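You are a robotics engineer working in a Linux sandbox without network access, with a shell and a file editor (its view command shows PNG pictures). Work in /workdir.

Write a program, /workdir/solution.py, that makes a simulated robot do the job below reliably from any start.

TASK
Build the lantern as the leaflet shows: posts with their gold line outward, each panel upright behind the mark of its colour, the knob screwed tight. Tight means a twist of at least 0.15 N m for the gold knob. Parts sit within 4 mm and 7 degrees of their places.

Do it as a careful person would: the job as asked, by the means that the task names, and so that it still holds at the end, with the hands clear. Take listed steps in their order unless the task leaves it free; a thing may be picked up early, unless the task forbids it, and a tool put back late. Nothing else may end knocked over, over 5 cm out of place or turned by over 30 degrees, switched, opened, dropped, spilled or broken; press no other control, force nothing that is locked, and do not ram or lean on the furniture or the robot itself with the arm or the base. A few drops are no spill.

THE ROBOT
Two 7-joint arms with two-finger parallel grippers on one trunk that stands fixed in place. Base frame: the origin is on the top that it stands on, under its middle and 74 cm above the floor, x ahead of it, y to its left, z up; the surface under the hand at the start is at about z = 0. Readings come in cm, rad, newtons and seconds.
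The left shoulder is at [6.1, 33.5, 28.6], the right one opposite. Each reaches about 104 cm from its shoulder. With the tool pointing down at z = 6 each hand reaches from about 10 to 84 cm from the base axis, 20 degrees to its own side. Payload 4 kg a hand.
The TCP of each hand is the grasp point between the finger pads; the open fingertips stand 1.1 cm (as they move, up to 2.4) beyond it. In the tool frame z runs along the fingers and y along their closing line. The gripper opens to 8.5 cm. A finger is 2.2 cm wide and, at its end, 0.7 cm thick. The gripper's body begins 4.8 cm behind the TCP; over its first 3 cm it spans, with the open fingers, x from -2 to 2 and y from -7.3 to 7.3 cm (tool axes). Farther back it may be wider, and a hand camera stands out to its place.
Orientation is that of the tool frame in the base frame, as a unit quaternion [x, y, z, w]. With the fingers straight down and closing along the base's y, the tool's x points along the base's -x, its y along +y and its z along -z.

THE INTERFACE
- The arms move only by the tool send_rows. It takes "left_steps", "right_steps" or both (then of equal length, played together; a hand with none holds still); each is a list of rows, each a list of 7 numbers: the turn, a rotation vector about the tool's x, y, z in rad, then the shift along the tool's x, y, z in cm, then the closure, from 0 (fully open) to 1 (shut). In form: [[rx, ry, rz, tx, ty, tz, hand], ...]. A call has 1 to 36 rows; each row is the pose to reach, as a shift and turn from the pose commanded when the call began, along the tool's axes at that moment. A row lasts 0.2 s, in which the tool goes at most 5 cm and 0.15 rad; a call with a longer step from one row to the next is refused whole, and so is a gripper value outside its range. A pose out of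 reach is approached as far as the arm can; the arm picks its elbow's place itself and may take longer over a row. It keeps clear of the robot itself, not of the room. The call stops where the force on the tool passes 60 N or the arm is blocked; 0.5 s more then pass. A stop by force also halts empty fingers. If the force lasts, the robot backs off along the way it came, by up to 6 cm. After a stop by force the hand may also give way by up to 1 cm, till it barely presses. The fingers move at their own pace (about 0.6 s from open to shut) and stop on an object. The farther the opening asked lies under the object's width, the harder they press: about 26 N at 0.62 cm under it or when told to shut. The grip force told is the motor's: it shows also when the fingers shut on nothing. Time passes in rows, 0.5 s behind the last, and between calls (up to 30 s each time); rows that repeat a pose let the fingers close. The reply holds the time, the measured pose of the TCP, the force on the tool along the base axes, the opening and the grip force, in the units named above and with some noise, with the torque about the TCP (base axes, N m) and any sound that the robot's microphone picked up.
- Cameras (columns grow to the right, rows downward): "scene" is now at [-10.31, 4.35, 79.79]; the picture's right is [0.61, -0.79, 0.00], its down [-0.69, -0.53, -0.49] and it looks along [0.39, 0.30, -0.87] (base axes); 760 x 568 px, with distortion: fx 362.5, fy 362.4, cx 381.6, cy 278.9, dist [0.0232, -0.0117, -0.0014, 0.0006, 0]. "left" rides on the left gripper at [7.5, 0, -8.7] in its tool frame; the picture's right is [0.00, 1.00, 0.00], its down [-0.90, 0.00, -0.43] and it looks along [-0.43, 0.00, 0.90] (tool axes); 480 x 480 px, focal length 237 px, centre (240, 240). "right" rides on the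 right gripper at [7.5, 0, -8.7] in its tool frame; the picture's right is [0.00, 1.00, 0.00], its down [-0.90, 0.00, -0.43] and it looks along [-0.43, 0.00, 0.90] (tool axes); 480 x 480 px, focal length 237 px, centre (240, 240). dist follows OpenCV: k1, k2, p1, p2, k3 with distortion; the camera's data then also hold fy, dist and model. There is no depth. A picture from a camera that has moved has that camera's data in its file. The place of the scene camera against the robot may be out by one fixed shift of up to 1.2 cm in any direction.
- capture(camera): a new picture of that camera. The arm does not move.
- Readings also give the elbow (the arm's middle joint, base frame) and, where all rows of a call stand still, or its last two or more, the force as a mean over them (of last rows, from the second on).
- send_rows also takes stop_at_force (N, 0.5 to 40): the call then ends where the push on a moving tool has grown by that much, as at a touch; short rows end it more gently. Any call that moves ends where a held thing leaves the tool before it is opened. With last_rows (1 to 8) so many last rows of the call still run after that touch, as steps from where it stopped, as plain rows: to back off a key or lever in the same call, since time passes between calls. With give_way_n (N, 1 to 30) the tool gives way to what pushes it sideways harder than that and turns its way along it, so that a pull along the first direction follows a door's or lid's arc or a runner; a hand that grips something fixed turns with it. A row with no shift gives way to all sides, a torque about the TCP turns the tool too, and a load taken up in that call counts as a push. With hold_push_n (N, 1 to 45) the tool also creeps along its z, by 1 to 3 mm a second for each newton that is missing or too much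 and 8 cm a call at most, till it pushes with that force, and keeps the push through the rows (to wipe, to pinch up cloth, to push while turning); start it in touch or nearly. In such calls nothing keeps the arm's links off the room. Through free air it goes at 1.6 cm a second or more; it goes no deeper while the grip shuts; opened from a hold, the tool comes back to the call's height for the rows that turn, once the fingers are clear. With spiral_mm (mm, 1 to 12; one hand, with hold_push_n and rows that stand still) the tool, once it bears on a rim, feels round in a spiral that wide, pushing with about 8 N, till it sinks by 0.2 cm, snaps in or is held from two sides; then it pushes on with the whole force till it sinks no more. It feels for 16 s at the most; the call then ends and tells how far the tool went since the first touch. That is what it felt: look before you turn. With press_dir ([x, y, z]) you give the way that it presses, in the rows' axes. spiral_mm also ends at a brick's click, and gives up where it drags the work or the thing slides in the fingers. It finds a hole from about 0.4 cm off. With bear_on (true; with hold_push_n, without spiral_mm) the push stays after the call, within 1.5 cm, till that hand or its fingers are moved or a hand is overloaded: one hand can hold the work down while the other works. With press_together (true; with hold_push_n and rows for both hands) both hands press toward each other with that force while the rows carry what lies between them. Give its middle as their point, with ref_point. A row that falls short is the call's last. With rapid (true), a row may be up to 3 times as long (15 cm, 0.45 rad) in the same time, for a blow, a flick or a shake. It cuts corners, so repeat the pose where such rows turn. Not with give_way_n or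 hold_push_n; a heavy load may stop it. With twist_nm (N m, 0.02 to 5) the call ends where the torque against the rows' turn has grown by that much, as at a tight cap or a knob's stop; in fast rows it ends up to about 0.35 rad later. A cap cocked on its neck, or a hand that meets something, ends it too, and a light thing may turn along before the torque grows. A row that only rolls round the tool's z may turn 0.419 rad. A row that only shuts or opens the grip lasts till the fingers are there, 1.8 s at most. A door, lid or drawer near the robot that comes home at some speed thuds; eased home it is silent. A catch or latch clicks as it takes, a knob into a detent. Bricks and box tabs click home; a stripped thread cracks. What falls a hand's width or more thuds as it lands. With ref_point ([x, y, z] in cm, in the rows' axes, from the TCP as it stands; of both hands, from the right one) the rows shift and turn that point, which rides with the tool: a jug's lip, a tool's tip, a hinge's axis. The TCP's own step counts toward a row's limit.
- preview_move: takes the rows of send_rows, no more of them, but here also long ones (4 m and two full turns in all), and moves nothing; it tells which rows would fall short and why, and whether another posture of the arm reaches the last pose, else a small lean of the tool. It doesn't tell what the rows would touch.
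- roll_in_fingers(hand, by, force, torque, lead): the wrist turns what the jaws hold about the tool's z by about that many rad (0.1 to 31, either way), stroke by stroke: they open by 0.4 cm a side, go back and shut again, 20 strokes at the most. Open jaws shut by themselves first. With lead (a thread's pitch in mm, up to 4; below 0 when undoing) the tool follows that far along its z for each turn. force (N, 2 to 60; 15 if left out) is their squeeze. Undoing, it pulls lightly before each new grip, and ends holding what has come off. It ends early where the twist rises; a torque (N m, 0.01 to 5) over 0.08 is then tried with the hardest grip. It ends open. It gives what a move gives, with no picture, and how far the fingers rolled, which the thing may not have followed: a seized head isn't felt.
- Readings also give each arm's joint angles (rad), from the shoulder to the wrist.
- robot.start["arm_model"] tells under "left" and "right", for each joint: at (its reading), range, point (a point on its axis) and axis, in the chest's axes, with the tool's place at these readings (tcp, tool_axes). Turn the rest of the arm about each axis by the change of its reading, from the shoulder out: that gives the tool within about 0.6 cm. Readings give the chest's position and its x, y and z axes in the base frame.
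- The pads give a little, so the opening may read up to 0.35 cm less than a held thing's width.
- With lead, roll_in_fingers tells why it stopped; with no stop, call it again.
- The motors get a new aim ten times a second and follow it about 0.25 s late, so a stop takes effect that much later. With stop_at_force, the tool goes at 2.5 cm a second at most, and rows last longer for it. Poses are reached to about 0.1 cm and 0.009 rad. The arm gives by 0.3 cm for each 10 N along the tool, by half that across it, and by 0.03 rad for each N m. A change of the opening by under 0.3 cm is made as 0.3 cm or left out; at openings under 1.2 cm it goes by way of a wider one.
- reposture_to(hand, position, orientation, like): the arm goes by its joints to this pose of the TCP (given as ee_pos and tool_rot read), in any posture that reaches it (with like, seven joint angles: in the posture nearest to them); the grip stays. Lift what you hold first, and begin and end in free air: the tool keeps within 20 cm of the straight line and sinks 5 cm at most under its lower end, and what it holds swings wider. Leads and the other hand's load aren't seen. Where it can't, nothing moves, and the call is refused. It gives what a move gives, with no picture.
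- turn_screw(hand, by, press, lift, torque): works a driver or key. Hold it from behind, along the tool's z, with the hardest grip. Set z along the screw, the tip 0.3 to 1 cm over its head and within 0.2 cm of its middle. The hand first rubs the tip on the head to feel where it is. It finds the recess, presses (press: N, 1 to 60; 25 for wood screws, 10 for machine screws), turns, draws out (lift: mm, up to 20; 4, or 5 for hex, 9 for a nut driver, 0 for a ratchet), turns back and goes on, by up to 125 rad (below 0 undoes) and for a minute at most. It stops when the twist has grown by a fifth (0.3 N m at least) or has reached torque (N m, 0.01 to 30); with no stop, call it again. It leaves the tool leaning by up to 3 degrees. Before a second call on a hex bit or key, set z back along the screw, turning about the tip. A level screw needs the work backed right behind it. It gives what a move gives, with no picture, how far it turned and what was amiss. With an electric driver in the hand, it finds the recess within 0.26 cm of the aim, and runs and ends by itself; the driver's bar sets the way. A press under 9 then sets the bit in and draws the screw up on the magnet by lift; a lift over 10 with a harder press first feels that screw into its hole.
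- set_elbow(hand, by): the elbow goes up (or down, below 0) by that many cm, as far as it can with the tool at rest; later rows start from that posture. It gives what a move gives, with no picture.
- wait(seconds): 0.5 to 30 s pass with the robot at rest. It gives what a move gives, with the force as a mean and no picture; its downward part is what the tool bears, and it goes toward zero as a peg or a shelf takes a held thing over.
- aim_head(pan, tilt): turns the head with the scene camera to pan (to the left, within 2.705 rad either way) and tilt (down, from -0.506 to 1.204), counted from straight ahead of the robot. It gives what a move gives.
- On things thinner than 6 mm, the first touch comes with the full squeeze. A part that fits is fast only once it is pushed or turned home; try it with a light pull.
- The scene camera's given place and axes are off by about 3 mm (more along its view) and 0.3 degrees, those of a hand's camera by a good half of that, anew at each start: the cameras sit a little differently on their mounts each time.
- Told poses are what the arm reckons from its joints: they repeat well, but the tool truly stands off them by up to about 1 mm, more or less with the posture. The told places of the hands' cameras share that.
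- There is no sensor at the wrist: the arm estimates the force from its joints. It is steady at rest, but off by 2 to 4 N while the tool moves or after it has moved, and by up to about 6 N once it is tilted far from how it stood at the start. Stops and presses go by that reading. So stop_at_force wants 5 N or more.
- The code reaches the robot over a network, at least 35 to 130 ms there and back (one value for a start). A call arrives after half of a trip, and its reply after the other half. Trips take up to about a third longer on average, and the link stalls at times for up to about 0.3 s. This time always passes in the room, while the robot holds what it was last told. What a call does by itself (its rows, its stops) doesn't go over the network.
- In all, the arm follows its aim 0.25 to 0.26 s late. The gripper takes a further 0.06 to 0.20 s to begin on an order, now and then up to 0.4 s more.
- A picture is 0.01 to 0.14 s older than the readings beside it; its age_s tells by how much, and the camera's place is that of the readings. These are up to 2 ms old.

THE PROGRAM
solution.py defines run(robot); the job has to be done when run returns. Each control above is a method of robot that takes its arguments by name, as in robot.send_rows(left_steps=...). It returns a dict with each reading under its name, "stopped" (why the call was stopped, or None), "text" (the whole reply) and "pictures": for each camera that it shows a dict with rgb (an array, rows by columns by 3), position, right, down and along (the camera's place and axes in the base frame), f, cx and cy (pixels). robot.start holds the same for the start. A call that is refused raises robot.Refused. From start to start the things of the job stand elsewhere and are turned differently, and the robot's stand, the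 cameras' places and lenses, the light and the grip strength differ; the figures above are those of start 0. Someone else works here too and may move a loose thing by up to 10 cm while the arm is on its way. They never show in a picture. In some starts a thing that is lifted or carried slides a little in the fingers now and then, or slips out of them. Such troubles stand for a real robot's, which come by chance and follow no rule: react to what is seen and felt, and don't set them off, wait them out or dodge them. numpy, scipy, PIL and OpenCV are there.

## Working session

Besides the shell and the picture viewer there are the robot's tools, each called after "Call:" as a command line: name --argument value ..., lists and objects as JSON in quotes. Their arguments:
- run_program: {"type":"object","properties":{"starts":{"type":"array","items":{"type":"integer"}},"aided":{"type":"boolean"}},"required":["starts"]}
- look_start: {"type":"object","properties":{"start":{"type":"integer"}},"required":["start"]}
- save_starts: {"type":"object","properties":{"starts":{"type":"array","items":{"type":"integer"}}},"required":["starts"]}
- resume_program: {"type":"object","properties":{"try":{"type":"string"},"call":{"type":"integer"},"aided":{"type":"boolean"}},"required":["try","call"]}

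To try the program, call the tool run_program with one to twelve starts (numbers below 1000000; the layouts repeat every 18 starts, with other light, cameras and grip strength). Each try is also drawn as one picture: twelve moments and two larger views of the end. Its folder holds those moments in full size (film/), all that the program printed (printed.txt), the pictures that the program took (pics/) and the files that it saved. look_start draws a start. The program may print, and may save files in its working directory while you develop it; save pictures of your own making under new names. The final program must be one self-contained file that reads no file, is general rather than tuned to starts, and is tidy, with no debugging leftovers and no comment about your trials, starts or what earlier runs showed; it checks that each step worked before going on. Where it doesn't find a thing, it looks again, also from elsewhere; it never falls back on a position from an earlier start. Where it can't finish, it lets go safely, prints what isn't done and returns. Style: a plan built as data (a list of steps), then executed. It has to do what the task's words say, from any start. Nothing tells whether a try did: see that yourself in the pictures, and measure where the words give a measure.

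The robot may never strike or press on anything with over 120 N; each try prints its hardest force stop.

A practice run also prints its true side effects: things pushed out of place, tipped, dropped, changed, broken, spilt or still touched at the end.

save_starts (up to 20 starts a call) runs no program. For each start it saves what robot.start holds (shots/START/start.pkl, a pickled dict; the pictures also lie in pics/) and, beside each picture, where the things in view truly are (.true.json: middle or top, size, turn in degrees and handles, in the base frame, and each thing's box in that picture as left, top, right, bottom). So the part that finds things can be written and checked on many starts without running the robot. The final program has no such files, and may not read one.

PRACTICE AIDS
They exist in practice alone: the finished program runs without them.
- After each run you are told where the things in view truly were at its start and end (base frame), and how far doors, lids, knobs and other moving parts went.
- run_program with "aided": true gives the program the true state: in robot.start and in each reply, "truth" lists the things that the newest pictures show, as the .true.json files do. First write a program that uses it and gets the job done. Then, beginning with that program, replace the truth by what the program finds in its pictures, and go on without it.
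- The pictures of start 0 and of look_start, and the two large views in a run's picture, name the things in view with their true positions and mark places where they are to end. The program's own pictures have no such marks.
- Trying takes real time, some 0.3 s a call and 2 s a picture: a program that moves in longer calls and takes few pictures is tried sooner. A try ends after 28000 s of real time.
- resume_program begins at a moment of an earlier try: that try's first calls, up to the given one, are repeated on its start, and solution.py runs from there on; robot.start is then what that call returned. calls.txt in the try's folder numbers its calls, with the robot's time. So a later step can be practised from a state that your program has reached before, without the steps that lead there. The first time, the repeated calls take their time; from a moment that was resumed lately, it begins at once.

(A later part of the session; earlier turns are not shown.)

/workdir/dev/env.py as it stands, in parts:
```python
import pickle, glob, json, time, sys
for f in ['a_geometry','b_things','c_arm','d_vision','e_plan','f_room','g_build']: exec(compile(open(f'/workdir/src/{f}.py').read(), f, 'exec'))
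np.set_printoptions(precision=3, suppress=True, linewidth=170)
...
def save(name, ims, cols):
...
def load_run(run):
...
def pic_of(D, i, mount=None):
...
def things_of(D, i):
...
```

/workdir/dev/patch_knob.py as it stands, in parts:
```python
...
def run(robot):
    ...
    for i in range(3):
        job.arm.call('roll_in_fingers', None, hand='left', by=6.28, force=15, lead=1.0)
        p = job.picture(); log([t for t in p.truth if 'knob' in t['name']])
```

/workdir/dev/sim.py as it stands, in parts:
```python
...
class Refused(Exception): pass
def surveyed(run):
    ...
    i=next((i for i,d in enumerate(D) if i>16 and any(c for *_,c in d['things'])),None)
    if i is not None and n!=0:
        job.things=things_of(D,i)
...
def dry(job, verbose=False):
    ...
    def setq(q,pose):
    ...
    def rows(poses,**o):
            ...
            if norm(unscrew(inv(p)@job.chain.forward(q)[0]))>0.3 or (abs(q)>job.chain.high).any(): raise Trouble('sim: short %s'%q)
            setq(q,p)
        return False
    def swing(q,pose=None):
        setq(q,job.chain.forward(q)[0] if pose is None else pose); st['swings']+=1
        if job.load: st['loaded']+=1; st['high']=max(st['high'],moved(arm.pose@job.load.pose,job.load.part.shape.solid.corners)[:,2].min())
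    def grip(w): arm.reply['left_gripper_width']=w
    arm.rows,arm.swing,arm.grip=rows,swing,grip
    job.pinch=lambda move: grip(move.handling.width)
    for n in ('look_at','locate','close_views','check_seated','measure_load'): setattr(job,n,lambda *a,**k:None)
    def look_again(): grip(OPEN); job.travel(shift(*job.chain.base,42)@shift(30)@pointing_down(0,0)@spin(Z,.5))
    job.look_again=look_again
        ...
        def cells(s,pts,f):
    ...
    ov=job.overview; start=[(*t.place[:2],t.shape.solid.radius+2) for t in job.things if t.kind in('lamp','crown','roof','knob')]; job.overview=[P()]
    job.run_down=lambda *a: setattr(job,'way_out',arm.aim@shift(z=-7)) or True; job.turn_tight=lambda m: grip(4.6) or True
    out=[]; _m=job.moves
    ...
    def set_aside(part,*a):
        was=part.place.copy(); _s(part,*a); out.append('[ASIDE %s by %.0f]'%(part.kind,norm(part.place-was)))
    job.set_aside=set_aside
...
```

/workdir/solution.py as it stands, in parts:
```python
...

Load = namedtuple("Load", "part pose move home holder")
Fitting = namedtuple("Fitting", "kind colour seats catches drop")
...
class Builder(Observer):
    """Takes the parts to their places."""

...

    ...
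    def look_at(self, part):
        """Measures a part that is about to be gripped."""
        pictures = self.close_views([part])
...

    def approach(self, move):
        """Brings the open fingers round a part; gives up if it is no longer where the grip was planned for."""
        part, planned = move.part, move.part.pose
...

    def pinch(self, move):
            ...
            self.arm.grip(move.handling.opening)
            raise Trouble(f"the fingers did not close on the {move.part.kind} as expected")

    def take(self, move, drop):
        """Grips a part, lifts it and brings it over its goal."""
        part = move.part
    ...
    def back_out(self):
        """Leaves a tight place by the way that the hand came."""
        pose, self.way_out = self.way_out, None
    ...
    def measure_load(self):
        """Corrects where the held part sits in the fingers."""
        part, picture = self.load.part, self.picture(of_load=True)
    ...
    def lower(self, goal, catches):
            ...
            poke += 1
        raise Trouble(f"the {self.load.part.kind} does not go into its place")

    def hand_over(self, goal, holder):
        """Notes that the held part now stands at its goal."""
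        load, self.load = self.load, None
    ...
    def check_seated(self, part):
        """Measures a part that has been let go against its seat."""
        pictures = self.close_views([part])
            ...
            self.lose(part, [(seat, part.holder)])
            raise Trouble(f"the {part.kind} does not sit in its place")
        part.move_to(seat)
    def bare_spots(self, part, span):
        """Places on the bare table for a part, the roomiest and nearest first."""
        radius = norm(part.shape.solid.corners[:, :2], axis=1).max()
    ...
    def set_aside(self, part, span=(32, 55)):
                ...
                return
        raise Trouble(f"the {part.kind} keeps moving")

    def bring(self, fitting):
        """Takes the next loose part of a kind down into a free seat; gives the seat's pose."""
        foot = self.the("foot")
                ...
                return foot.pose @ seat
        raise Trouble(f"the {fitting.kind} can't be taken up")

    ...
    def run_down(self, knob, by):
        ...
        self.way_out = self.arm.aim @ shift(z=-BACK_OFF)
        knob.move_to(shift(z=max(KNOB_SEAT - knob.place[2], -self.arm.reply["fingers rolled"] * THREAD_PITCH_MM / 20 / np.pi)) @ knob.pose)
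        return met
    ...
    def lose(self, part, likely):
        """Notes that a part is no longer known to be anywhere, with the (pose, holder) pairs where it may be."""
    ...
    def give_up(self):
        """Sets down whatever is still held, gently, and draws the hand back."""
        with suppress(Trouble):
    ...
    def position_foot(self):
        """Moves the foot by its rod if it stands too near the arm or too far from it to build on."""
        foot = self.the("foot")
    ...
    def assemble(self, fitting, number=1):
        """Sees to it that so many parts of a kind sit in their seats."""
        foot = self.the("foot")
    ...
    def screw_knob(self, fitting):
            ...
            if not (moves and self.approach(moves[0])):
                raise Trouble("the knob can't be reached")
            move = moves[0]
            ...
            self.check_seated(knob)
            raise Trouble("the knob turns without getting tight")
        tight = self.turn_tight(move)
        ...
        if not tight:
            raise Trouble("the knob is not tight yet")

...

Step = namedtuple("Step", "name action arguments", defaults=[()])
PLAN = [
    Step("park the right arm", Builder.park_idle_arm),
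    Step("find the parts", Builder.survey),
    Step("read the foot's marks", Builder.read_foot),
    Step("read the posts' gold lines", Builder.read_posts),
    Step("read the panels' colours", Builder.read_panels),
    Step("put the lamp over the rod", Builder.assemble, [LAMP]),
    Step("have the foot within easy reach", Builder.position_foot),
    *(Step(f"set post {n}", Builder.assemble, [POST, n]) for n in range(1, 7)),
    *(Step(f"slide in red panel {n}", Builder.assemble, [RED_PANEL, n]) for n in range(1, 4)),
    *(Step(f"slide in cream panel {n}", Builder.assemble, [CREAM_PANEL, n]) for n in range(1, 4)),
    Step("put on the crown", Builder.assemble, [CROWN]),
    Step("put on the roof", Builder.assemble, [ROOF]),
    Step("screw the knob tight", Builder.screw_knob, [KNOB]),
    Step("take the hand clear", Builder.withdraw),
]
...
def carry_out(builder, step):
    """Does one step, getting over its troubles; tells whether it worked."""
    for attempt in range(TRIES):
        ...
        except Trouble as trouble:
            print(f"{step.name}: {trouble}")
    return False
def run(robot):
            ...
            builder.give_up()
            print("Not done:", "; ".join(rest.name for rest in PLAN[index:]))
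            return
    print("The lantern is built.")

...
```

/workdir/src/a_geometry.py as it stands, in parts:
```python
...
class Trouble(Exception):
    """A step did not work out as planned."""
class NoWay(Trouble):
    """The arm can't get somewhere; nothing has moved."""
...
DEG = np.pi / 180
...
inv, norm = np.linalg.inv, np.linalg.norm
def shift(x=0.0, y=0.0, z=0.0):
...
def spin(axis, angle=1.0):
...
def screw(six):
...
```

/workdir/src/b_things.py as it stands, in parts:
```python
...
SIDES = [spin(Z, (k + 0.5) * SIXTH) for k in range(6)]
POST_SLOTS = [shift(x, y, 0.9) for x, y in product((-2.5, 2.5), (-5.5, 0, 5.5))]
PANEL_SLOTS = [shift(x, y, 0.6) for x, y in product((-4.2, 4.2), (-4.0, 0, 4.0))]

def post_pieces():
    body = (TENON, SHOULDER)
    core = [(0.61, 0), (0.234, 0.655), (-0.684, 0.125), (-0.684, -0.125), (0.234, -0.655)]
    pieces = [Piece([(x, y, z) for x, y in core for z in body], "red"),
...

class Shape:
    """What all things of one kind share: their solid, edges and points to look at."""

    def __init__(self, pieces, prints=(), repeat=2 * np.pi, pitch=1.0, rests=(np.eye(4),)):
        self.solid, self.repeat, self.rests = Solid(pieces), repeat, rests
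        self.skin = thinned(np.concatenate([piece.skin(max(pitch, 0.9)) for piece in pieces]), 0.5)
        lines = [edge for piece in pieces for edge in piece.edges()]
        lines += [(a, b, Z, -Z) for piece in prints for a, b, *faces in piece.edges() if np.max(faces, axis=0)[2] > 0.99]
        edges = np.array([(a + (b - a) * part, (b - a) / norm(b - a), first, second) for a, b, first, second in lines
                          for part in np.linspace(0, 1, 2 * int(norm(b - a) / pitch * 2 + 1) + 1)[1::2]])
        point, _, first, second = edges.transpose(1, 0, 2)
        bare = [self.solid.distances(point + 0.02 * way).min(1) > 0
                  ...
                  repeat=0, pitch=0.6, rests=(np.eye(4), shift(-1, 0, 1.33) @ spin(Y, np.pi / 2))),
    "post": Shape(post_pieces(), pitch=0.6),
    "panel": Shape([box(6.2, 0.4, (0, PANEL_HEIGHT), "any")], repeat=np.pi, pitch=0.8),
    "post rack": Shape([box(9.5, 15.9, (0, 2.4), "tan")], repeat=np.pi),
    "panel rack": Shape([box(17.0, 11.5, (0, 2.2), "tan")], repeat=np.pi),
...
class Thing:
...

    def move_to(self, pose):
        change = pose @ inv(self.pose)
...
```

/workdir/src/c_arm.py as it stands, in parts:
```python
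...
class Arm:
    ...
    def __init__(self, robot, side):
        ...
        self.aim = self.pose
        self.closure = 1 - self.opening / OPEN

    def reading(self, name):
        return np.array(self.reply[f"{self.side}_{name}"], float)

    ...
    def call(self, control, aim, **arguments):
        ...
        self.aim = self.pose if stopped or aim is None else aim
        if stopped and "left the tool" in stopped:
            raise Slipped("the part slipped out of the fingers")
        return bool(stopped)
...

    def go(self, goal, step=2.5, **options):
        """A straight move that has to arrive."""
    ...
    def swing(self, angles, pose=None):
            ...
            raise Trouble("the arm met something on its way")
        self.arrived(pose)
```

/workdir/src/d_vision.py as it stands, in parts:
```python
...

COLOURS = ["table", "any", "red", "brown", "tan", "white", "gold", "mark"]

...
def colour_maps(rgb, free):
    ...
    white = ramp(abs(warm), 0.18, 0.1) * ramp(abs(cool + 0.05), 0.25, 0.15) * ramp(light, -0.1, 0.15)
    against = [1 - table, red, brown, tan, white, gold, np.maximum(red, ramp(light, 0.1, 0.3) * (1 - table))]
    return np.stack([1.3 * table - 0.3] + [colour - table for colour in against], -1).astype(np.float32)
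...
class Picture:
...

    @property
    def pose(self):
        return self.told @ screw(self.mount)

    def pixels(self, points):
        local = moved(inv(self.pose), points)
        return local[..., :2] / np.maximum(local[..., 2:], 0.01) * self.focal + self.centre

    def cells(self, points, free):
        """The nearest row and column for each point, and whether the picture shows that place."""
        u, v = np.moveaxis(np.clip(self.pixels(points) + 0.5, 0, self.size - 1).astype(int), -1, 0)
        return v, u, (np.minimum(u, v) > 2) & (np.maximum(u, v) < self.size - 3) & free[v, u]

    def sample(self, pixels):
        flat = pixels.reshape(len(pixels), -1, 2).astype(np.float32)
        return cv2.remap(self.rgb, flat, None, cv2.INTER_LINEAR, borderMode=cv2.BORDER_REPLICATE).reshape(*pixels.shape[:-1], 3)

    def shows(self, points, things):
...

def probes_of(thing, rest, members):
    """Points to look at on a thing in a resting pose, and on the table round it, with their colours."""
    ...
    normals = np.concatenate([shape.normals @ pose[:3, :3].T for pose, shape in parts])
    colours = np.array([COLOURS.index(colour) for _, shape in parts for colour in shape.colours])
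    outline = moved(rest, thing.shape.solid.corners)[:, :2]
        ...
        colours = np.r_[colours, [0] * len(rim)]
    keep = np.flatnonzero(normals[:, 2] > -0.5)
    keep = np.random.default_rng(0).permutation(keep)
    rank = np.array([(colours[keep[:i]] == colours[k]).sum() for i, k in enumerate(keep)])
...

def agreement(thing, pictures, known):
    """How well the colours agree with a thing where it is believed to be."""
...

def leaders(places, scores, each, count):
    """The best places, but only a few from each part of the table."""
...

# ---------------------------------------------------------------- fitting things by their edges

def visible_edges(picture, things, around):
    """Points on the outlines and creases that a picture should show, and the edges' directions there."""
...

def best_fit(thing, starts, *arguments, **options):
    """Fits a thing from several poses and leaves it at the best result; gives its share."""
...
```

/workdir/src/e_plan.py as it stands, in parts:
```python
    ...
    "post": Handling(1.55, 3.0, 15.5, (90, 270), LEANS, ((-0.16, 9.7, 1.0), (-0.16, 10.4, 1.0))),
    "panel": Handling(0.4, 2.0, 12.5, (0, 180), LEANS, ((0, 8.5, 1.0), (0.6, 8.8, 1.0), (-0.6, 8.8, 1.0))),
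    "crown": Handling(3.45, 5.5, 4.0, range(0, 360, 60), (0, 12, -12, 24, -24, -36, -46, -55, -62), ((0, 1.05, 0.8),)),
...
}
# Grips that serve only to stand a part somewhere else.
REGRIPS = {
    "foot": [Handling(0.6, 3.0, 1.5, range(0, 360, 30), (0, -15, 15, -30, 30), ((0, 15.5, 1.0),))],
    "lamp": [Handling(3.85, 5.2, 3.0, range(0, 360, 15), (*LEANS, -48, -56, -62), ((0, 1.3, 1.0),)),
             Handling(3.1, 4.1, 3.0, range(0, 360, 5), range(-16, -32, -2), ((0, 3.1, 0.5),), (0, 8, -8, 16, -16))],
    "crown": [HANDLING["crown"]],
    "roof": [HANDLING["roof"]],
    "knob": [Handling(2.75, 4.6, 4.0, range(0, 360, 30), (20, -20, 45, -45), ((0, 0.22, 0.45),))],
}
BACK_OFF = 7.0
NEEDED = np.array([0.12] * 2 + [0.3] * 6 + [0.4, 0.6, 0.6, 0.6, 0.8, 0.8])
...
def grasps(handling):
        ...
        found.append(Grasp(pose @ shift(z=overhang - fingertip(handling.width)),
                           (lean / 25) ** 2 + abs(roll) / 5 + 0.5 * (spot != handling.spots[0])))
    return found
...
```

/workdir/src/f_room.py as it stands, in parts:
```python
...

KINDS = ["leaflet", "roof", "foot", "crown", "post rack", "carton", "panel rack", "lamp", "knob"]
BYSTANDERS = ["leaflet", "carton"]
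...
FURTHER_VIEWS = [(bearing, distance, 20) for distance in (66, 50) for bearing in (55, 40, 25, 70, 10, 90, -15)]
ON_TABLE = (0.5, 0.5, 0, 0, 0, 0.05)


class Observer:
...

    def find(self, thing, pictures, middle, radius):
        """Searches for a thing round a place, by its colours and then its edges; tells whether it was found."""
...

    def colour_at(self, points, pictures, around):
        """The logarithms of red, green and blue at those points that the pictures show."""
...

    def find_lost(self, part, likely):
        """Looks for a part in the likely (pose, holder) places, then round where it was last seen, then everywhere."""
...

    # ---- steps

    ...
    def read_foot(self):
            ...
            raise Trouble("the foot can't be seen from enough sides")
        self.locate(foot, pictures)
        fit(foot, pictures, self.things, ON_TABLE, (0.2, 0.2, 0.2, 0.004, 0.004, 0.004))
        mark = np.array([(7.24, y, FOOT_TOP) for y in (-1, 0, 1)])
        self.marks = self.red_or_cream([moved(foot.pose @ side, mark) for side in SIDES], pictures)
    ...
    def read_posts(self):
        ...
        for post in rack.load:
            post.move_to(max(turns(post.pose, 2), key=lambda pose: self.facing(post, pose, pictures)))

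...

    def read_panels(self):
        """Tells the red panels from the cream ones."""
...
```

View /workdir/dev/o.png

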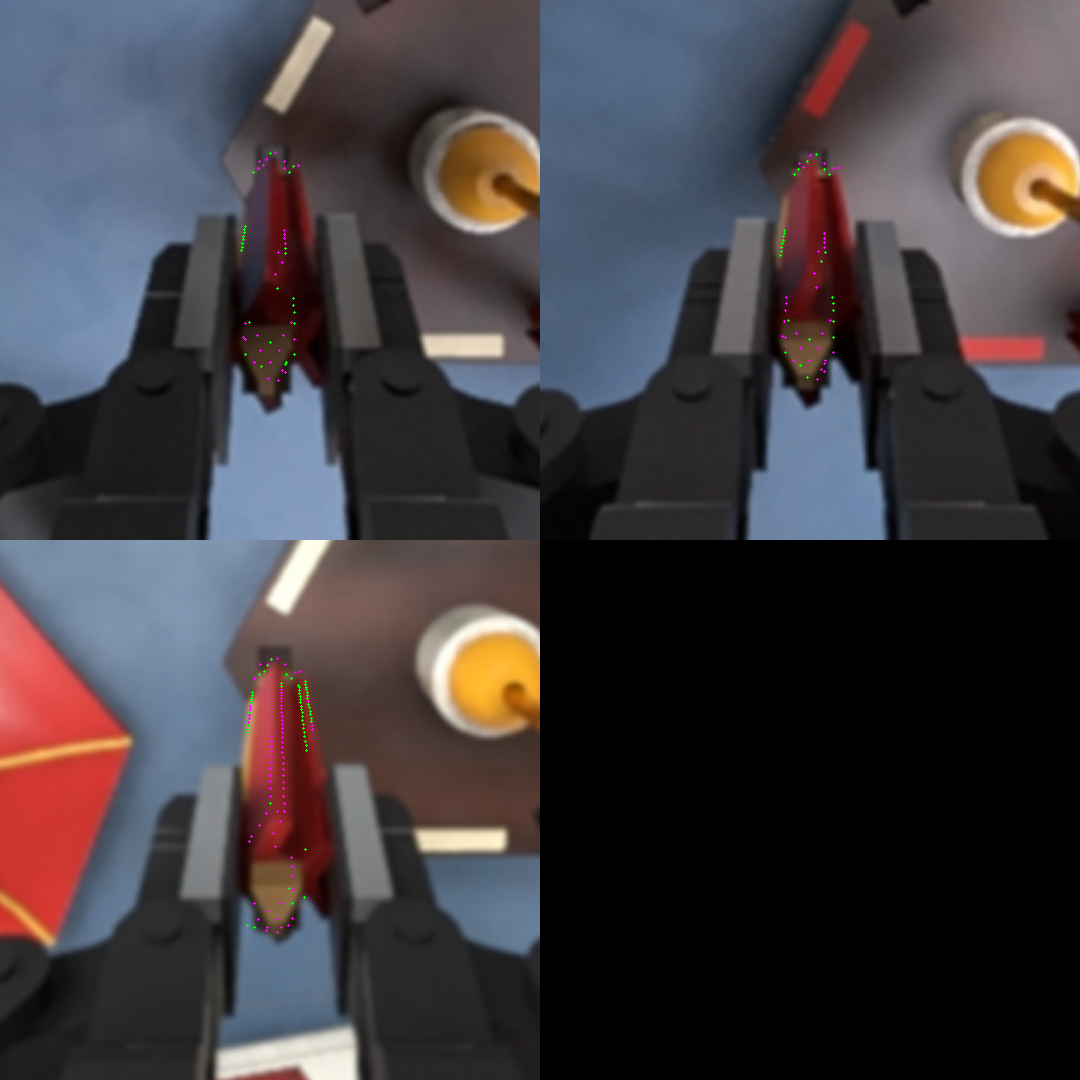

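```bash
cd /workdir; cat > dev/t14.py <<'EOF'
exec(open('/workdir/dev/env.py').read())
ims=[]
def feats(p,rgb):
    logs=np.log(p.rgb+4); blue=p.free&(logs[...,2]-logs[...,0]>0.2)&(logs[...,2]-logs[...,1]>0.07)&(p.rgb[...,2]>45)
    l=np.log(rgb+4)-np.median(logs[blue],axis=0)+np.log([104,128,154]); return np.c_[l[:,0]-l[:,1],l[:,2]-l[:,1],l[:,1]-np.log(128)]
for f in sorted(glob.glob('/workdir/runs/021_*'))[:8]:
    D=load_run(f.split('/')[-1]); i0=next(i for i,d in enumerate(D) if any(c for *_,c in d['things']))
    T=things_of(D,i0); P=[pic_of(D,i,D[i0]['mount']) for i in list(range(7))+[i0-2,i0-1]]
    out=[]
    for col in ('cream','red','rack'):
        F=[]
        for t in T:
            if t.colour==col: pts=np.array(list(product(np.linspace(-2.7,2.7,7),(-.25,.25),range(3,11))))
            elif col=='rack' and 'rack' in t.kind: pts=np.array(list(product(np.linspace(-4,4,7),np.linspace(-5,5,7),[2.45])))
            else: continue
            pts=moved(t.pose,pts)
            for p in P:
                s=pts[p.shows(pts,T)]
                if len(s): F.append(feats(p,p.sample(p.pixels(s[:,None]))[:,0]))
        F=np.concatenate(F); out.append('%s %s'%(col,' '.join('%.2f..%.2f'%tuple(x) for x in np.percentile(F,(15,85),axis=0).T)))
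    print(f[-3:],' | '.join(out))
    if len(ims)<24:
      for col in ('cream','red'):
        c=[]
        for t in T:
          if t.colour==col:
            for y in (-.25,.25):
              g=moved(t.pose,np.array([[(x,y,z) for x in np.arange(-3.1,3.1,.05)] for z in np.arange(10.8,0,-.05)]))
              for p in P: c.append((p.shows(g[::8,::8].reshape(-1,3),T).mean()*cv2.contourArea(p.pixels(g[[0,0,-1,-1],[0,-1,-1,0]]).astype(np.float32)),len(c),g,p))
        for _,_,g,p in sorted(c)[-2:]: ims.append(p.sample(p.pixels(g)).astype(np.uint8))
save('o.png',ims,8)
print([(w,round(fingertip(w),2)) for w in (0,2,4,6.2,6.8,7.2,8.5)])
EOF
python dev/t14.py
```

```text
rt1 cream 0.10..0.31 -0.29..-0.13 -0.89..0.01 | red 0.32..1.19 -0.68..-0.09 -1.75..-0.43 | rack 0.19..0.30 -0.39..-0.22 -0.26..0.14
t10 cream 0.12..0.36 -0.32..-0.13 -1.01..0.10 | red 0.33..1.23 -0.71..-0.10 -1.73..-0.44 | rack 0.20..0.31 -0.41..-0.25 -0.30..0.14
t11 cream 0.10..0.30 -0.29..-0.14 -0.81..0.09 | red 0.32..1.20 -0.72..-0.09 -1.57..-0.47 | rack 0.18..0.28 -0.38..-0.22 -0.30..0.12
t13 cream 0.10..0.32 -0.30..-0.13 -0.84..0.09 | red 0.34..1.21 -0.69..-0.09 -1.58..-0.45 | rack 0.18..0.28 -0.38..-0.22 -0.26..0.19
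t14 cream 0.10..0.31 -0.29..-0.13 -0.89..0.01 | red 0.32..1.19 -0.68..-0.09 -1.75..-0.43 | rack 0.19..0.30 -0.39..-0.22 -0.26..0.14
t15 cream 0.10..0.30 -0.28..-0.12 -0.73..0.20 | red 0.26..1.12 -0.64..-0.07 -1.44..-0.36 | rack 0.20..0.27 -0.39..-0.24 -0.25..0.21
t16 cream 0.11..0.31 -0.29..-0.12 -0.91..0.03 | red 0.33..1.16 -0.70..-0.11 -1.69..-0.52 | rack 0.18..0.27 -0.38..-0.20 -0.25..0.13
rt2 cream 0.12..0.33 -0.30..-0.13 -0.92..0.08 | red 0.28..1.22 -0.69..-0.09 -1.72..-0.49 | rack 0.19..0.29 -0.40..-0.22 -0.26..0.14
[(0, np.float64(2.42)), (2, np.float64(2.43)), (4, np.float64(2.27)), (6.2, np.float64(1.86)), (6.8, np.float64(1.7)), (7.2, np.float64(1.59)), (8.5, np.float64(1.12))]
```

View /workdir/dev/o.png

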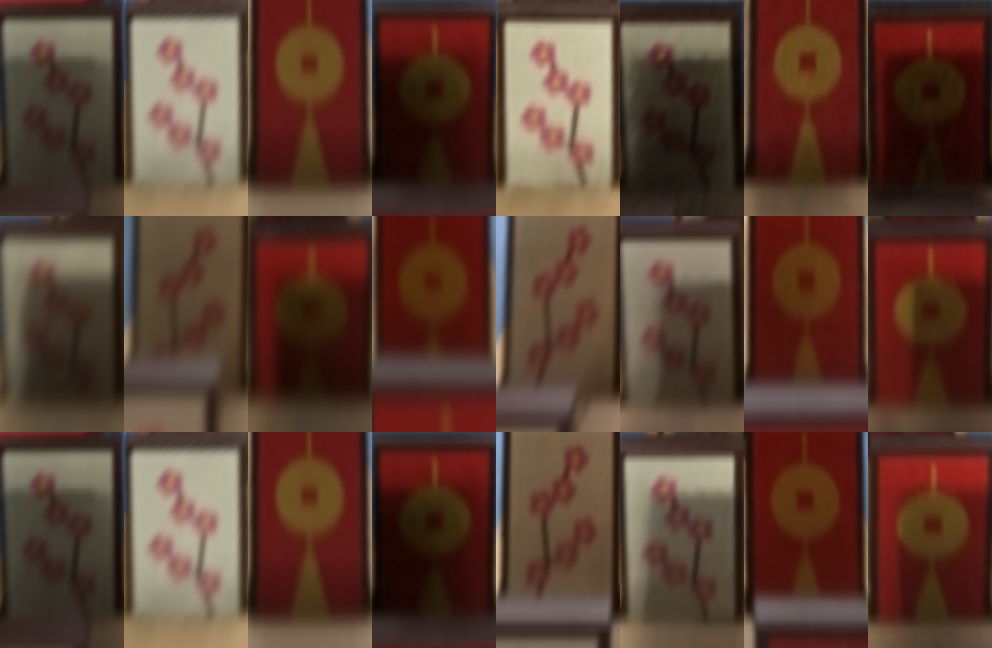

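```bash
cd /workdir; cp -r src dev/src_ctx4; cat > /tmp/ed.py <<'EOF'
import re
def sub(f, old, new, n=1):
    p='/workdir/src/'+f+'.py'; s=open(p).read()
    assert s.count(old)>=1, (f, old[:60])
    assert n==0 or s.count(old)==n, (f, old[:60], s.count(old))
    open(p,'w').write(s.replace(old,new))
def between(f, a, b, new):
    p='/workdir/src/'+f+'.py'; s=open(p).read()
    i=s.index(a); j=len(s) if b is None else s.index(b,i)
    open(p,'w').write(s[:i]+new+s[j:])
EOF
cp /tmp/ed.py dev/ed.py
cat > /tmp/e1.py <<'EOF'
exec(open('/workdir/dev/ed.py').read())
# ---- things
sub('b_things','''    """What all things of one kind share: their solid, edges and points to look at."""

    def __init__(self, pieces, prints=(), repeat=2 * np.pi, pitch=1.0, rests=(np.eye(4),)):
        self.solid, self.repeat, self.rests = Solid(pieces), repeat, rests
''','''    """What all things of one kind share: their solid, edges and points to look at.

    rests are the poses in which it is searched for on the table; likenesses are
    the turns after which it looks much the same from afar.
    """

    def __init__(self, pieces, prints=(), repeat=2 * np.pi, pitch=1.0, rests=(np.eye(4),), likenesses=(np.eye(4),)):
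        self.solid, self.repeat, self.rests, self.likenesses = Solid(pieces), repeat, rests, likenesses
        self.hull = Piece(self.solid.corners)
''')
sub('b_things','''class Shape:''','''def either_way_up(length, count):
    return turns(np.eye(4), count) + turns(shift(z=length) @ spin(X, np.pi), count)


class Shape:''')
sub('b_things','''Shape(post_pieces(), pitch=0.6),''','''Shape(post_pieces(), pitch=0.6, rests=(), likenesses=either_way_up(POST_LENGTH, 12)),''')
sub('b_things','''"any")], repeat=np.pi, pitch=0.8),''','''"any")], repeat=np.pi, pitch=0.8, rests=(),
                   likenesses=either_way_up(PANEL_HEIGHT, 2)),''')
sub('b_things','''box(9.5, 15.9, (0, 2.4), "tan")''','''box(*POST_RACK[:2], (0, POST_RACK[2]), "tan")''')
sub('b_things','''POST_SLOTS =''','''POST_RACK = (9.5, 15.9, 2.4)
POST_SLOTS =''')
sub('b_things','''

def post_pieces():''','''# Spots (x, z) on a panel's face that are redder (1) or less red (-1) than its ground: blossoms or a coin.
PANEL_PRINTS = {"cream": (1, [(-1.0, 8.5), (-0.2, 7.1), (0.9, 6.3), (-1.3, 5.0), (-0.4, 4.2), (1.1, 3.1)]),
                "red": (-1, [(-1.1, 7.0), (1.1, 7.0), (-0.8, 7.8), (0.8, 7.8)])}


def post_pieces():''')
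between('b_things','    def move_to(self, pose):',None,'''    @property
    def middle(self):
        return moved(self.pose, self.shape.solid.middle)

    def move_to(self, pose):
        change = pose @ inv(self.pose)
        for thing in self.group:
            thing.pose = change @ thing.pose

    def laid_flat(self, faces):
        """The nearest pose in which it lies on the table on one of some planes of its hull."""
        face = faces[(faces[:, :3] @ self.pose[2, :3]).argmin()]
        normal = self.pose[:3, :3] @ face[:3]
        axis = np.cross(Z, normal)
        pose = shift(*self.middle) @ spin(axis / max(norm(axis), 1e-9), np.arccos(min(-normal[2], 1))) @ shift(*-self.middle) @ self.pose
        return shift(z=-face[3] * -1 - pose[2, 3]) @ pose
''')
sub('b_things','shift(z=-face[3] * -1 - pose[2, 3]) @ pose','shift(z=-face[3] - pose[2, 3]) @ pose')

# ---- arm
sub('c_arm','''        self.closure = 1 - self.opening / OPEN

''','''        self.closure = 1 - self.opening / OPEN
        self.held = 0

''')
sub('c_arm','''        if stopped and "left the tool" in stopped:
            raise''','''        if "left the tool" in (stopped or "") or self.width < self.held / 2:
            self.held = 0
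            raise''')
between('c_arm','    def go(self','    def swing','''    def is_at(self, goal):
        miss = unscrew(inv(goal) @ self.pose)
        return norm(miss[:3]) < 0.35 and norm(miss[3:]) < 0.04

    def go(self, goal, step=2.5, **options):
        """A straight move that has to arrive."""
        for _ in range(2):
            if self.line(goal, step, **options):
                raise Trouble("the hand met something on its way")
            if self.is_at(goal):
                return
            self.aim = self.pose
        raise Trouble("the arm fell short of its aim")

    def go_to(self, place):
        self.go(shift(*(place - self.aim[:3, 3])) @ self.aim, step=2)

    def grip(self, width):
        self.closure, self.held = float(1 - width / OPEN), 0
        self.rows([self.aim] * 4)

''')
sub('c_arm','''        self.arrived(pose)''','''        if not self.is_at(pose):
            self.aim = self.pose
            raise Trouble("the arm fell short of its aim")''')

# ---- vision
sub('d_vision','"white", "gold", "mark"]','"white", "gold", "cream", "mark"]')
sub('d_vision','''    against = [1 - table, red, brown, tan, white, gold, np''','''    cream = ramp(abs(warm - 0.1), 0.11, 0.06) * ramp(abs(cool + 0.13), 0.12, 0.07) * ramp(light, -1.3, -0.9)
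    against = [1 - table, red, brown, tan, white, gold, cream, np''')
sub('d_vision','''    keep = np.flatnonzero(normals[:, 2] > -0.5)
''','''    keep = normals[:, 2] > -0.5
    for pose, shape in parts[1:]:
        keep &= (colours == 0) | ~shape.solid.hides(moved(inv(pose), points + 0.6 * normals), moved(inv(pose), 200 * Z))
    keep = np.flatnonzero(keep)
''')
between('d_vision','def agreement(','def leaders','''def agreement(things, pictures, around):
    """How well the colours agree with some things where they are believed to be."""
    scores = []
    for thing, picture in product(things, pictures):
        points, normals = moved(thing.pose, thing.shape.probes), thing.shape.normals @ thing.pose[:3, :3].T
        shown = ((picture.pose[:3, 3] - points) * normals).sum(1) > 0
        shown[shown] = picture.shows((points + 0.5 * normals)[shown], around)
        v, u, _ = picture.cells(points[shown], picture.free)
        scores += list(picture.maps[v, u, colour_codes(thing)[shown]])
    return np.mean(scores or [0])


''')
sub('d_vision','''def probes_of(''','''def colour_codes(thing):
    return np.array([COLOURS.index(thing.colour or colour) for colour in thing.shape.colours])


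def probes_of(''')
sub('d_vision','''np.array([COLOURS.index(colour) for _, shape in parts for colour in shape.colours])''','''np.concatenate([colour_codes(member) for member in members])''')
sub('d_vision','''

# ---------------------------------------------------------------- fitting''','''

def search_fallen(thing, pictures, known, middle, radius):
    """Likely poses for a thing that may lie or lean any way within a radius: (score, pose) pairs, the best first."""
    rng, solid = np.random.default_rng(0), thing.shape.solid
    few = rng.permutation(len(thing.shape.probes))[:120]
    probes, colours = thing.shape.probes[few] - solid.middle, colour_codes(thing)[few]
    main = np.bincount(colours).argmax()
    masks = [picture.without([other for other in known if other.shape.solid.high[2] > 3 or other.place[2] > 3], margin=2)
             for picture in pictures]

    def evidence(points, codes):
        spots = (picture.cells(points, mask) for picture, mask in zip(pictures, masks))
        total, count = np.sum([((picture.maps[v, u, codes] - 0.3) * seen, seen) for picture, (v, u, seen) in zip(pictures, spots)], 0)
        return total / (count + 2) - (points[..., 2] < -0.2)

    def scores(places, rotations, count):
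        return evidence(probes[:count] @ rotations.as_matrix().transpose(0, 2, 1) + places[:, None], colours[:count]).mean(1)

    axis = np.arange(-radius, radius, 0.9)
    grid = np.stack(np.meshgrid(axis + middle[0], axis + middle[1], np.arange(0.5, 16, 0.9)), -1).reshape(-1, 3)
    places = np.repeat(leaders(grid, evidence(grid, main), 150, 500), 120, axis=0)
    rotations = Rotation.random(len(places), random_state=0)
    for count, keep, spread in ((12, 600, 1.2), (25, 400, 1.0), (40, 200, 0.8), (40, 100, 0.6), (60, 60, 0.5),
                                (60, 40, 0.4), (120, 30, 0.3), (120, 30, 0.2), (120, 30, 0.1)):
        best = np.argsort(-scores(places, rotations, count))[:keep]
        places, rotations = places[best], rotations[best]
        for _ in range(2):
            steps = rng.normal(size=(12, len(places), 6)) * spread * (np.arange(12) > 0)[:, None, None]
            parents = np.tile(np.arange(len(places)), 12)
            trials = (places[parents] + steps[..., :3].reshape(-1, 3),
                      Rotation.from_rotvec(steps[..., 3:].reshape(-1, 3) * 1.5 / solid.radius) * rotations[parents])
            best = scores(*trials, count).reshape(12, -1).argmax(0) * len(places) + np.arange(len(places))
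            places, rotations = trials[0][best], trials[1][best]
    found = [(score, screw(np.r_[place, turn]) @ shift(*-solid.middle))
             for score, place, turn in zip(scores(places, rotations, None), places, rotations.as_rotvec())]
    return sorted(found, key=lambda pair: -pair[0])


# ---------------------------------------------------------------- fitting''')
between('d_vision','def best_fit',None,'''def best_fit(thing, starts, merit):
    """Fits a thing from several poses and leaves it at the best result, or the first of nearly equal ones."""
    results = []
    for start in starts:
        thing.move_to(start)
        results.append((merit() + 0.025 * (not results), thing.pose))
    best, pose = max(results, key=lambda result: result[0], default=(0, thing.pose))
    thing.move_to(pose)
    return best
''')

# ---- plan
sub('e_plan','''    "panel": Handling(0.4, 2.0, 12.5, (0, 180), LEANS, ((0, 8.5, 1.0), (0.6, 8.8, 1.0), (-0.6, 8.8, 1.0))),''',
'''    "panel": Handling(6.2, 7.2, 12.5, (90, 270), LEANS, ((0, 8.5, 1.0),)),''')
sub('e_plan','''# Grips that serve only to stand a part somewhere else.
REGRIPS = {''','''# Grips that serve only to stand a part up somewhere else.
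SLANTS, SQUARE = (45, -45, 35, -35, 55, -55, 20, -20, 65, -65), (90, -90, 70, -70, 110, -110, 45, -45, 135, -135, 20, -20)
REGRIPS = {''')
sub('e_plan','''(0, 8, -8, 16, -16))],
''','''(0, 8, -8, 16, -16))],
    "post": [Handling(1.95, 3.8, 6.0, range(0, 360, 30), SLANTS, tuple(product([-0.1], (9.5, 7.5), (0.6, 0, -0.3, -0.6))))],
    "panel": [Handling(6.2, 7.2, 6.0, (90, 270), SLANTS, ((0, 8.5, 1.0),))],
''')
sub('e_plan','''BACK_OFF = 7.0''','''# Grips that serve only to lay a fallen part down in a better way.
FLAT_GRIPS = {
    "lamp": Handling(3.85, 5.2, 4.0, range(0, 360, 15), SQUARE, ((0, 0.3, 1.0),)),
    "post": Handling(1.95, 3.8, 6.0, range(0, 360, 30), SQUARE, tuple(product([-0.1], (5.7, 8.5, 2.9), (0.8, 0.38)))),
    "panel": Handling(6.2, 7.2, 6.0, (90, 270), SQUARE, tuple(product([0], (4.3, 6.4, 2.2, 8.2, 0.4), (0.07,)))),
    "knob": Handling(2.75, 4.6, 4.0, range(0, 360, 18), SQUARE, ((0, -0.3, 0.9),)),
}
BACK_OFF = 7.0''')
sub('e_plan','''(lean / 25) ** 2 + abs(roll) / 5 + 0.5 * (spot != handling.spots[0])))''','''((abs(lean) - handling.leans[0]) / 25) ** 2 + abs(roll) / 5 + 0.4 * handling.spots.index(spot)))''')
sub('e_plan','''range(-16, -32, -2), ((0, 3.1, 0.5),)''','''(0, *range(-16, -32, -2)), ((0, 3.1, 0.5),)''')
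sub('e_plan','''range(0, 360, 30), (20, -20, 45, -45), ((0, 0.22, 0.45),))],''','''range(0, 360, 18), (20, -20, 45, -45), ((0, 0.22, 0.45),))],''')

# ---- room
sub('f_room','''ON_TABLE = (0.5, 0.5, 0, 0, 0, 0.05)
''','''# How far a pose may be off along and about its axes.
ON_TABLE, ANYHOW, MOUNT_PLAY = (0.5, 0.5, 0, 0, 0, 0.05), (0.5, 0.5, 0.5, 0.06, 0.06, 0.06), (0.2, 0.2, 0.2, 0.004, 0.004, 0.004)
''')
between('f_room','    def find(self','    def colour_at','''    def views_round(self, place, height, offset):
        return [picture for side in (0.4, 2.0, 3.5, 5.1) for picture in self.side_view(place, side, height, offset)]

    def find(self, thing, pictures, middle, radius, fallen=False):
        """Searches for a thing round a place, by its colours and then its edges; tells whether it was found."""
        others, tried = self.standing(thing.group), []
        for score, pose in (search_fallen if fallen else search)(thing, pictures, others, middle, radius):
            if score > (0.08 if fallen else 0.45) and len(tried) < 4 and all(norm((pose - other)[:3]) > 1.5 for _, other in tried):
                thing.move_to(pose)
                share = fit(thing, pictures, others + thing.group, 2 * np.array(ANYHOW if fallen else ON_TABLE), shift(*thing.middle),
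                            reaches=(10, 8, 6, 4, 2) if thing.kind in BYSTANDERS else (5, 3, 2, 1.5), members=[thing])
                tried.append((score + share, thing.pose))
        merit, pose = max(tried, key=lambda pair: pair[0], default=(0, thing.pose))
        thing.move_to(pose)
        return merit > (0.5 if fallen else 0.7 if thing.kind in BYSTANDERS else 1.1)

    def locate(self, thing, pictures, mount_play=(0,) * 6):
        """Fits a thing that rests somewhere to pictures, searching round about if it isn't where it was."""
        firm = [member for member in thing.group if member is thing or thing.kind == "foot" and member.kind != "panel"]

        def fits(least):
            pose, mount = thing.pose, self.mount.copy()
            share = fit(thing, pictures, self.standing(), ON_TABLE, shift(*thing.middle), mount_play, members=firm)
            if share > least and agreement(firm, pictures, self.standing()) > 0:
                return True
            thing.move_to(pose)
            self.mount[:] = mount
            return False

        before = thing.pose
        if not (fits(0.45) or self.find(thing, pictures, thing.place, 13) and fits(0.35)):
            thing.move_to(before)
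            raise Trouble(f"the {thing.kind} is not where it was")

    def print_match(self, part, pictures):
        """How well a post's gold line or a panel's picture is seen where the part's pose has it."""
        others, found = self.standing([part]), []
        for picture in pictures:
            eye = moved(inv(part.pose), picture.pose[:3, 3])
            if part.kind == "post" and eye[0] > 0.15 * norm(eye):
                strips = moved(part.pose, np.array([[(0.6, y, z) for y in np.linspace(-0.3, 0.3, 9)] for z in np.arange(4, 11, 0.5)]))
                strips = strips[picture.shows(strips[:, 4], others)]
                found += list((picture.sample(picture.pixels(strips)) @ (0, 1, -1)).max(1) / 100) if len(strips) else []
            if part.kind == "panel":
                sign, spots = PANEL_PRINTS[part.colour]
                spots = moved(part.pose, np.array([(x, 0.2 * np.sign(eye[1]), z) for x, z in spots]))
                spots = spots[picture.shows(spots, others)]
                found += list(sign * self.colour_at(spots, [picture], []) @ (1, -1, 0) + (sign < 0)) if len(spots) else []
        return np.median(found or [0.25])

    def tell_apart(self, part, changes, pictures, play):
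        """Finds which of some turns of a part agrees best with its edges and its print; gives the share of edges seen."""
        def edges():
            return fit(part, pictures, self.standing([part]) + [part], play, part.pose @ shift(*part.shape.solid.middle), reaches=(3, 2, 1.5))

        best_fit(part, [part.pose @ change for change in changes], lambda: edges() + self.print_match(part, pictures))
        return edges()

    def examine(self, part):
        """Measures a part that may lie any way from close by; tells whether it is there."""
        pictures = self.views_round(part.middle, part.middle[2] + 17, 4)
        fit(part, pictures, self.standing([part]) + [part], ANYHOW, shift(*part.middle), reaches=(8, 5, 3, 2))
        share = self.tell_apart(part, part.shape.likenesses, pictures, ANYHOW)
        flat, corners = part.laid_flat(part.shape.hull.planes), part.shape.solid.corners
        if norm(moved(flat, corners) - moved(part.pose, corners), axis=1).max() < 0.45:
            part.move_to(flat)
        return share > 0.4 and agreement([part], pictures, self.standing([part]) + [part]) > 0

''')
between('f_room','    def find_lost','    # ---- steps','''    def lose(self, part, likely=()):
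        """Notes that a part is no longer known to be anywhere, with the (pose, holder) pairs where it may be."""
        part.put_on(None)
        for thing in part.group:
            self.things.remove(thing)
        self.lost.append((part, likely))

    def find_lost(self, part, likely):
        """Looks for a part in the likely (pose, holder) places, then round where it was last seen, then everywhere."""
        last, around = part.pose, self.things + part.group
        pictures = self.views_round(part.middle, 30, 7)
        for pose, holder in likely:
            part.move_to(pose)
            share = fit(part, pictures, around, (0.1, 0.1, 0.1, 0.01, 0.01, 0.02), reaches=(2, 1.5))
            if share > 0.6 and agreement([part], pictures, around) > 0.25:
                part.move_to(pose)
                return part.put_on(holder)
        for (some, radius), fallen in product(((pictures, 22), (pictures + self.overview, 60)), (False, True)):
            if self.find(part, some, last[:3, 3], radius, fallen) and (not fallen or self.examine(part)):
                return
        part.move_to(last)
        raise Trouble(f"the {part.kind} is lost")

''')
sub('f_room','''        self.locate(foot, pictures)
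        fit(foot, pictures, self.things, ON_TABLE, (0.2, 0.2, 0.2, 0.004, 0.004, 0.004))
''','''        self.locate(foot, pictures, MOUNT_PLAY)
''')
between('f_room','''            post.move_to(max(turns(post.pose, 2)''','    def read_panels','''            self.tell_apart(post, turns(np.eye(4), 2), pictures, (0.1, 0.1, 0, 0, 0, 0.02))

''')
EOF
python /tmp/e1.py
cat > src/g_build.py <<'EOF'
# ---------------------------------------------------------------- handling the parts

Load = namedtuple("Load", "part pose move home holder")
Fitting = namedtuple("Fitting", "kind colour seats descent")
# Heights above the place where a part is let go: from where it comes down, where it begins to enter,
# and below which it finds the rest of its way alone; fall is how far it then still has to slide.
Descent = namedtuple("Descent", "drop entry free fall", defaults=[0])

ON_TO_TOP, INTO_RACK = Descent(3, 0, 0.7), Descent(12.5, 1.6, 0.8)
POKES = [(0, 0)] + [(r * np.cos(a), r * np.sin(a)) for r, n in ((0.1, 4), (0.2, 8), (0.33, 10), (0.48, 12))
                    for a in np.arange(n) * 2 * np.pi / n]
IN_HAND = (0.3, 0.05, 0.5, 0.005, 0.04, 0.02)
THREAD_PITCH_MM, SNUG_NM, TIGHT_NM, LAST_TURN = 1.0, 0.12, 0.2, 0.7


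class Builder(Observer):
    """Takes the parts to their places."""

    def __init__(self, robot):
        super().__init__(robot)
        self.way_out = None
        self.variety = 0

    def moves(self, parts, places, handling, drop):
        return choose_moves(parts, places, handling, drop, self.space, self.variety) if parts and all(places) else []

    # ---- taking up

    def look_at(self, part):
        """Measures a part that is about to be gripped."""
        pictures, bearer = self.close_views([part]), part.holder or part
        try:
            self.locate(bearer, pictures)
        except Trouble:
            self.lose(bearer, [(bearer.pose, None)])
            raise
        if part.holder and part.kind == "post":
            fit(part, pictures, self.things, (0.2, 0.2, 0, 0, 0, 0.02), reaches=(3, 2, 1.5))
        if part.holder and part.kind == "panel":
            slot = part.pose
            fit(part, pictures, self.things, (0.2, 0.05, 0, 0.04, 0, 0.005), reaches=(6, 4, 2, 1.5))
            part.move_to(slot @ shift((inv(slot) @ part.pose)[0, 3]))

    def approach(self, move):
        """Brings the open fingers round a part; gives up if it is no longer where the grip was planned for."""
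        part, planned = move.part, move.part.pose
        ready = planned @ move.grasp @ shift(z=-BACK_OFF)
        self.travel(ready, self.chain.reach(ready, move.pick_angles))
        self.arm.grip(move.handling.opening)
        self.look_at(part)
        if part.shape.repeat == 0 and tilt(part.pose) < 0.1:
            part.move_to(shift(*part.place) @ spin(Z, heading(planned)))
        change = unscrew(inv(planned) @ part.pose)
        if norm(change[:3]) > 0.8 or norm(change[3:]) > 0.1:
            return False
        self.way_out = ready[:3, 3]
        self.arm.go(part.pose @ move.grasp, step=1.0, stop_at_force=15)
        return True

    def pinch(self, move):
        self.arm.grip(0)
        width = move.handling.width
        if not max(width - 0.65, width / 2) < self.arm.width < width + 0.3:
            self.arm.grip(move.handling.opening)
            raise Trouble(f"the fingers did not close on the {move.part.kind} as expected")

    def take(self, move, drop):
        """Grips a part, lifts it and brings it over its goal."""
        part = move.part
        self.pinch(move)
        along_pads = unscrew(inv(self.arm.pose) @ part.pose @ move.grasp) * (1, 0, 1, 0, 1, 0)
        self.load = Load(part, screw(along_pads) @ inv(move.grasp), move, part.pose, part.holder)
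        self.arm.held = self.arm.width
        part.put_on(None)
        self.way_out = self.arm.aim[:3, 3] + move.handling.rise * Z
        self.arm.go(shift(z=min(2.5, move.handling.rise / 2)) @ self.arm.aim, step=0.7)
        self.back_out()
        above = shift(z=drop) @ move.goal @ move.grasp
        self.travel(above, self.chain.reach(above, move.place_angles))

    def back_out(self):
        """Leaves a tight place by the way that the hand came."""
        place, self.way_out = self.way_out, None
        if place is not None:
            self.arm.go_to(place)

    # ---- setting down

    def measure_load(self):
        """Corrects where the held part sits in the fingers."""
        part, picture = self.load.part, self.picture(of_load=True)
        best_fit(part, [shift(z=-slide) @ part.pose for slide in (0, 0.4, 0.8)],
                 lambda: fit(part, [picture], [part], IN_HAND, self.arm.pose, reaches=(6, 4, 2, 1.5, 1.5)))
        self.load = self.load._replace(pose=inv(self.arm.pose) @ part.pose)

    def lower(self, goal, descent):
        """Brings the held part straight down to its place, feeling for the way in where it catches."""
        def height():
            return (self.arm.pose @ self.load.pose)[2, 3] - goal[2, 3]

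        self.measure_load()
        self.way_out = self.arm.aim[:3, 3]
        start = deepest = descent.entry + 0.8
        middle, poke = np.zeros(2), 0
        while poke < len(POKES):
            line = shift(*(middle + POKES[poke])) @ goal @ inv(self.load.pose)
            self.arm.go(shift(z=start) @ line)
            self.arm.line(shift(z=0 if descent.fall else -0.8) @ line, step=0.15, stop_at_force=7)
            reached = height()
            if reached < descent.free:
                return
            self.arm.go(shift(z=reached + 0.6) @ line)
            self.measure_load()
            start = height()
            if reached < deepest - 0.3:
                middle, poke, deepest = middle + POKES[poke], 0, reached
            poke += 1
        raise Trouble(f"the {self.load.part.kind} does not go into its place")

    def hand_over(self, goal, holder):
        """Notes that the held part now stands at its goal."""
        load, self.load, self.arm.held = self.load, None, 0
        load.part.move_to(goal)
        load.part.put_on(holder)
        self.way_out = (self.arm.aim @ shift(z=-BACK_OFF))[:3, 3]

    def let_go(self, goal, holder=None):
        opening = self.load.move.handling.opening
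        self.hand_over(goal, holder)
        self.arm.grip(opening)
        self.back_out()

    def check_seated(self, part):
        """Measures a part that has been let go against its seat."""
        pictures = self.close_views([part])
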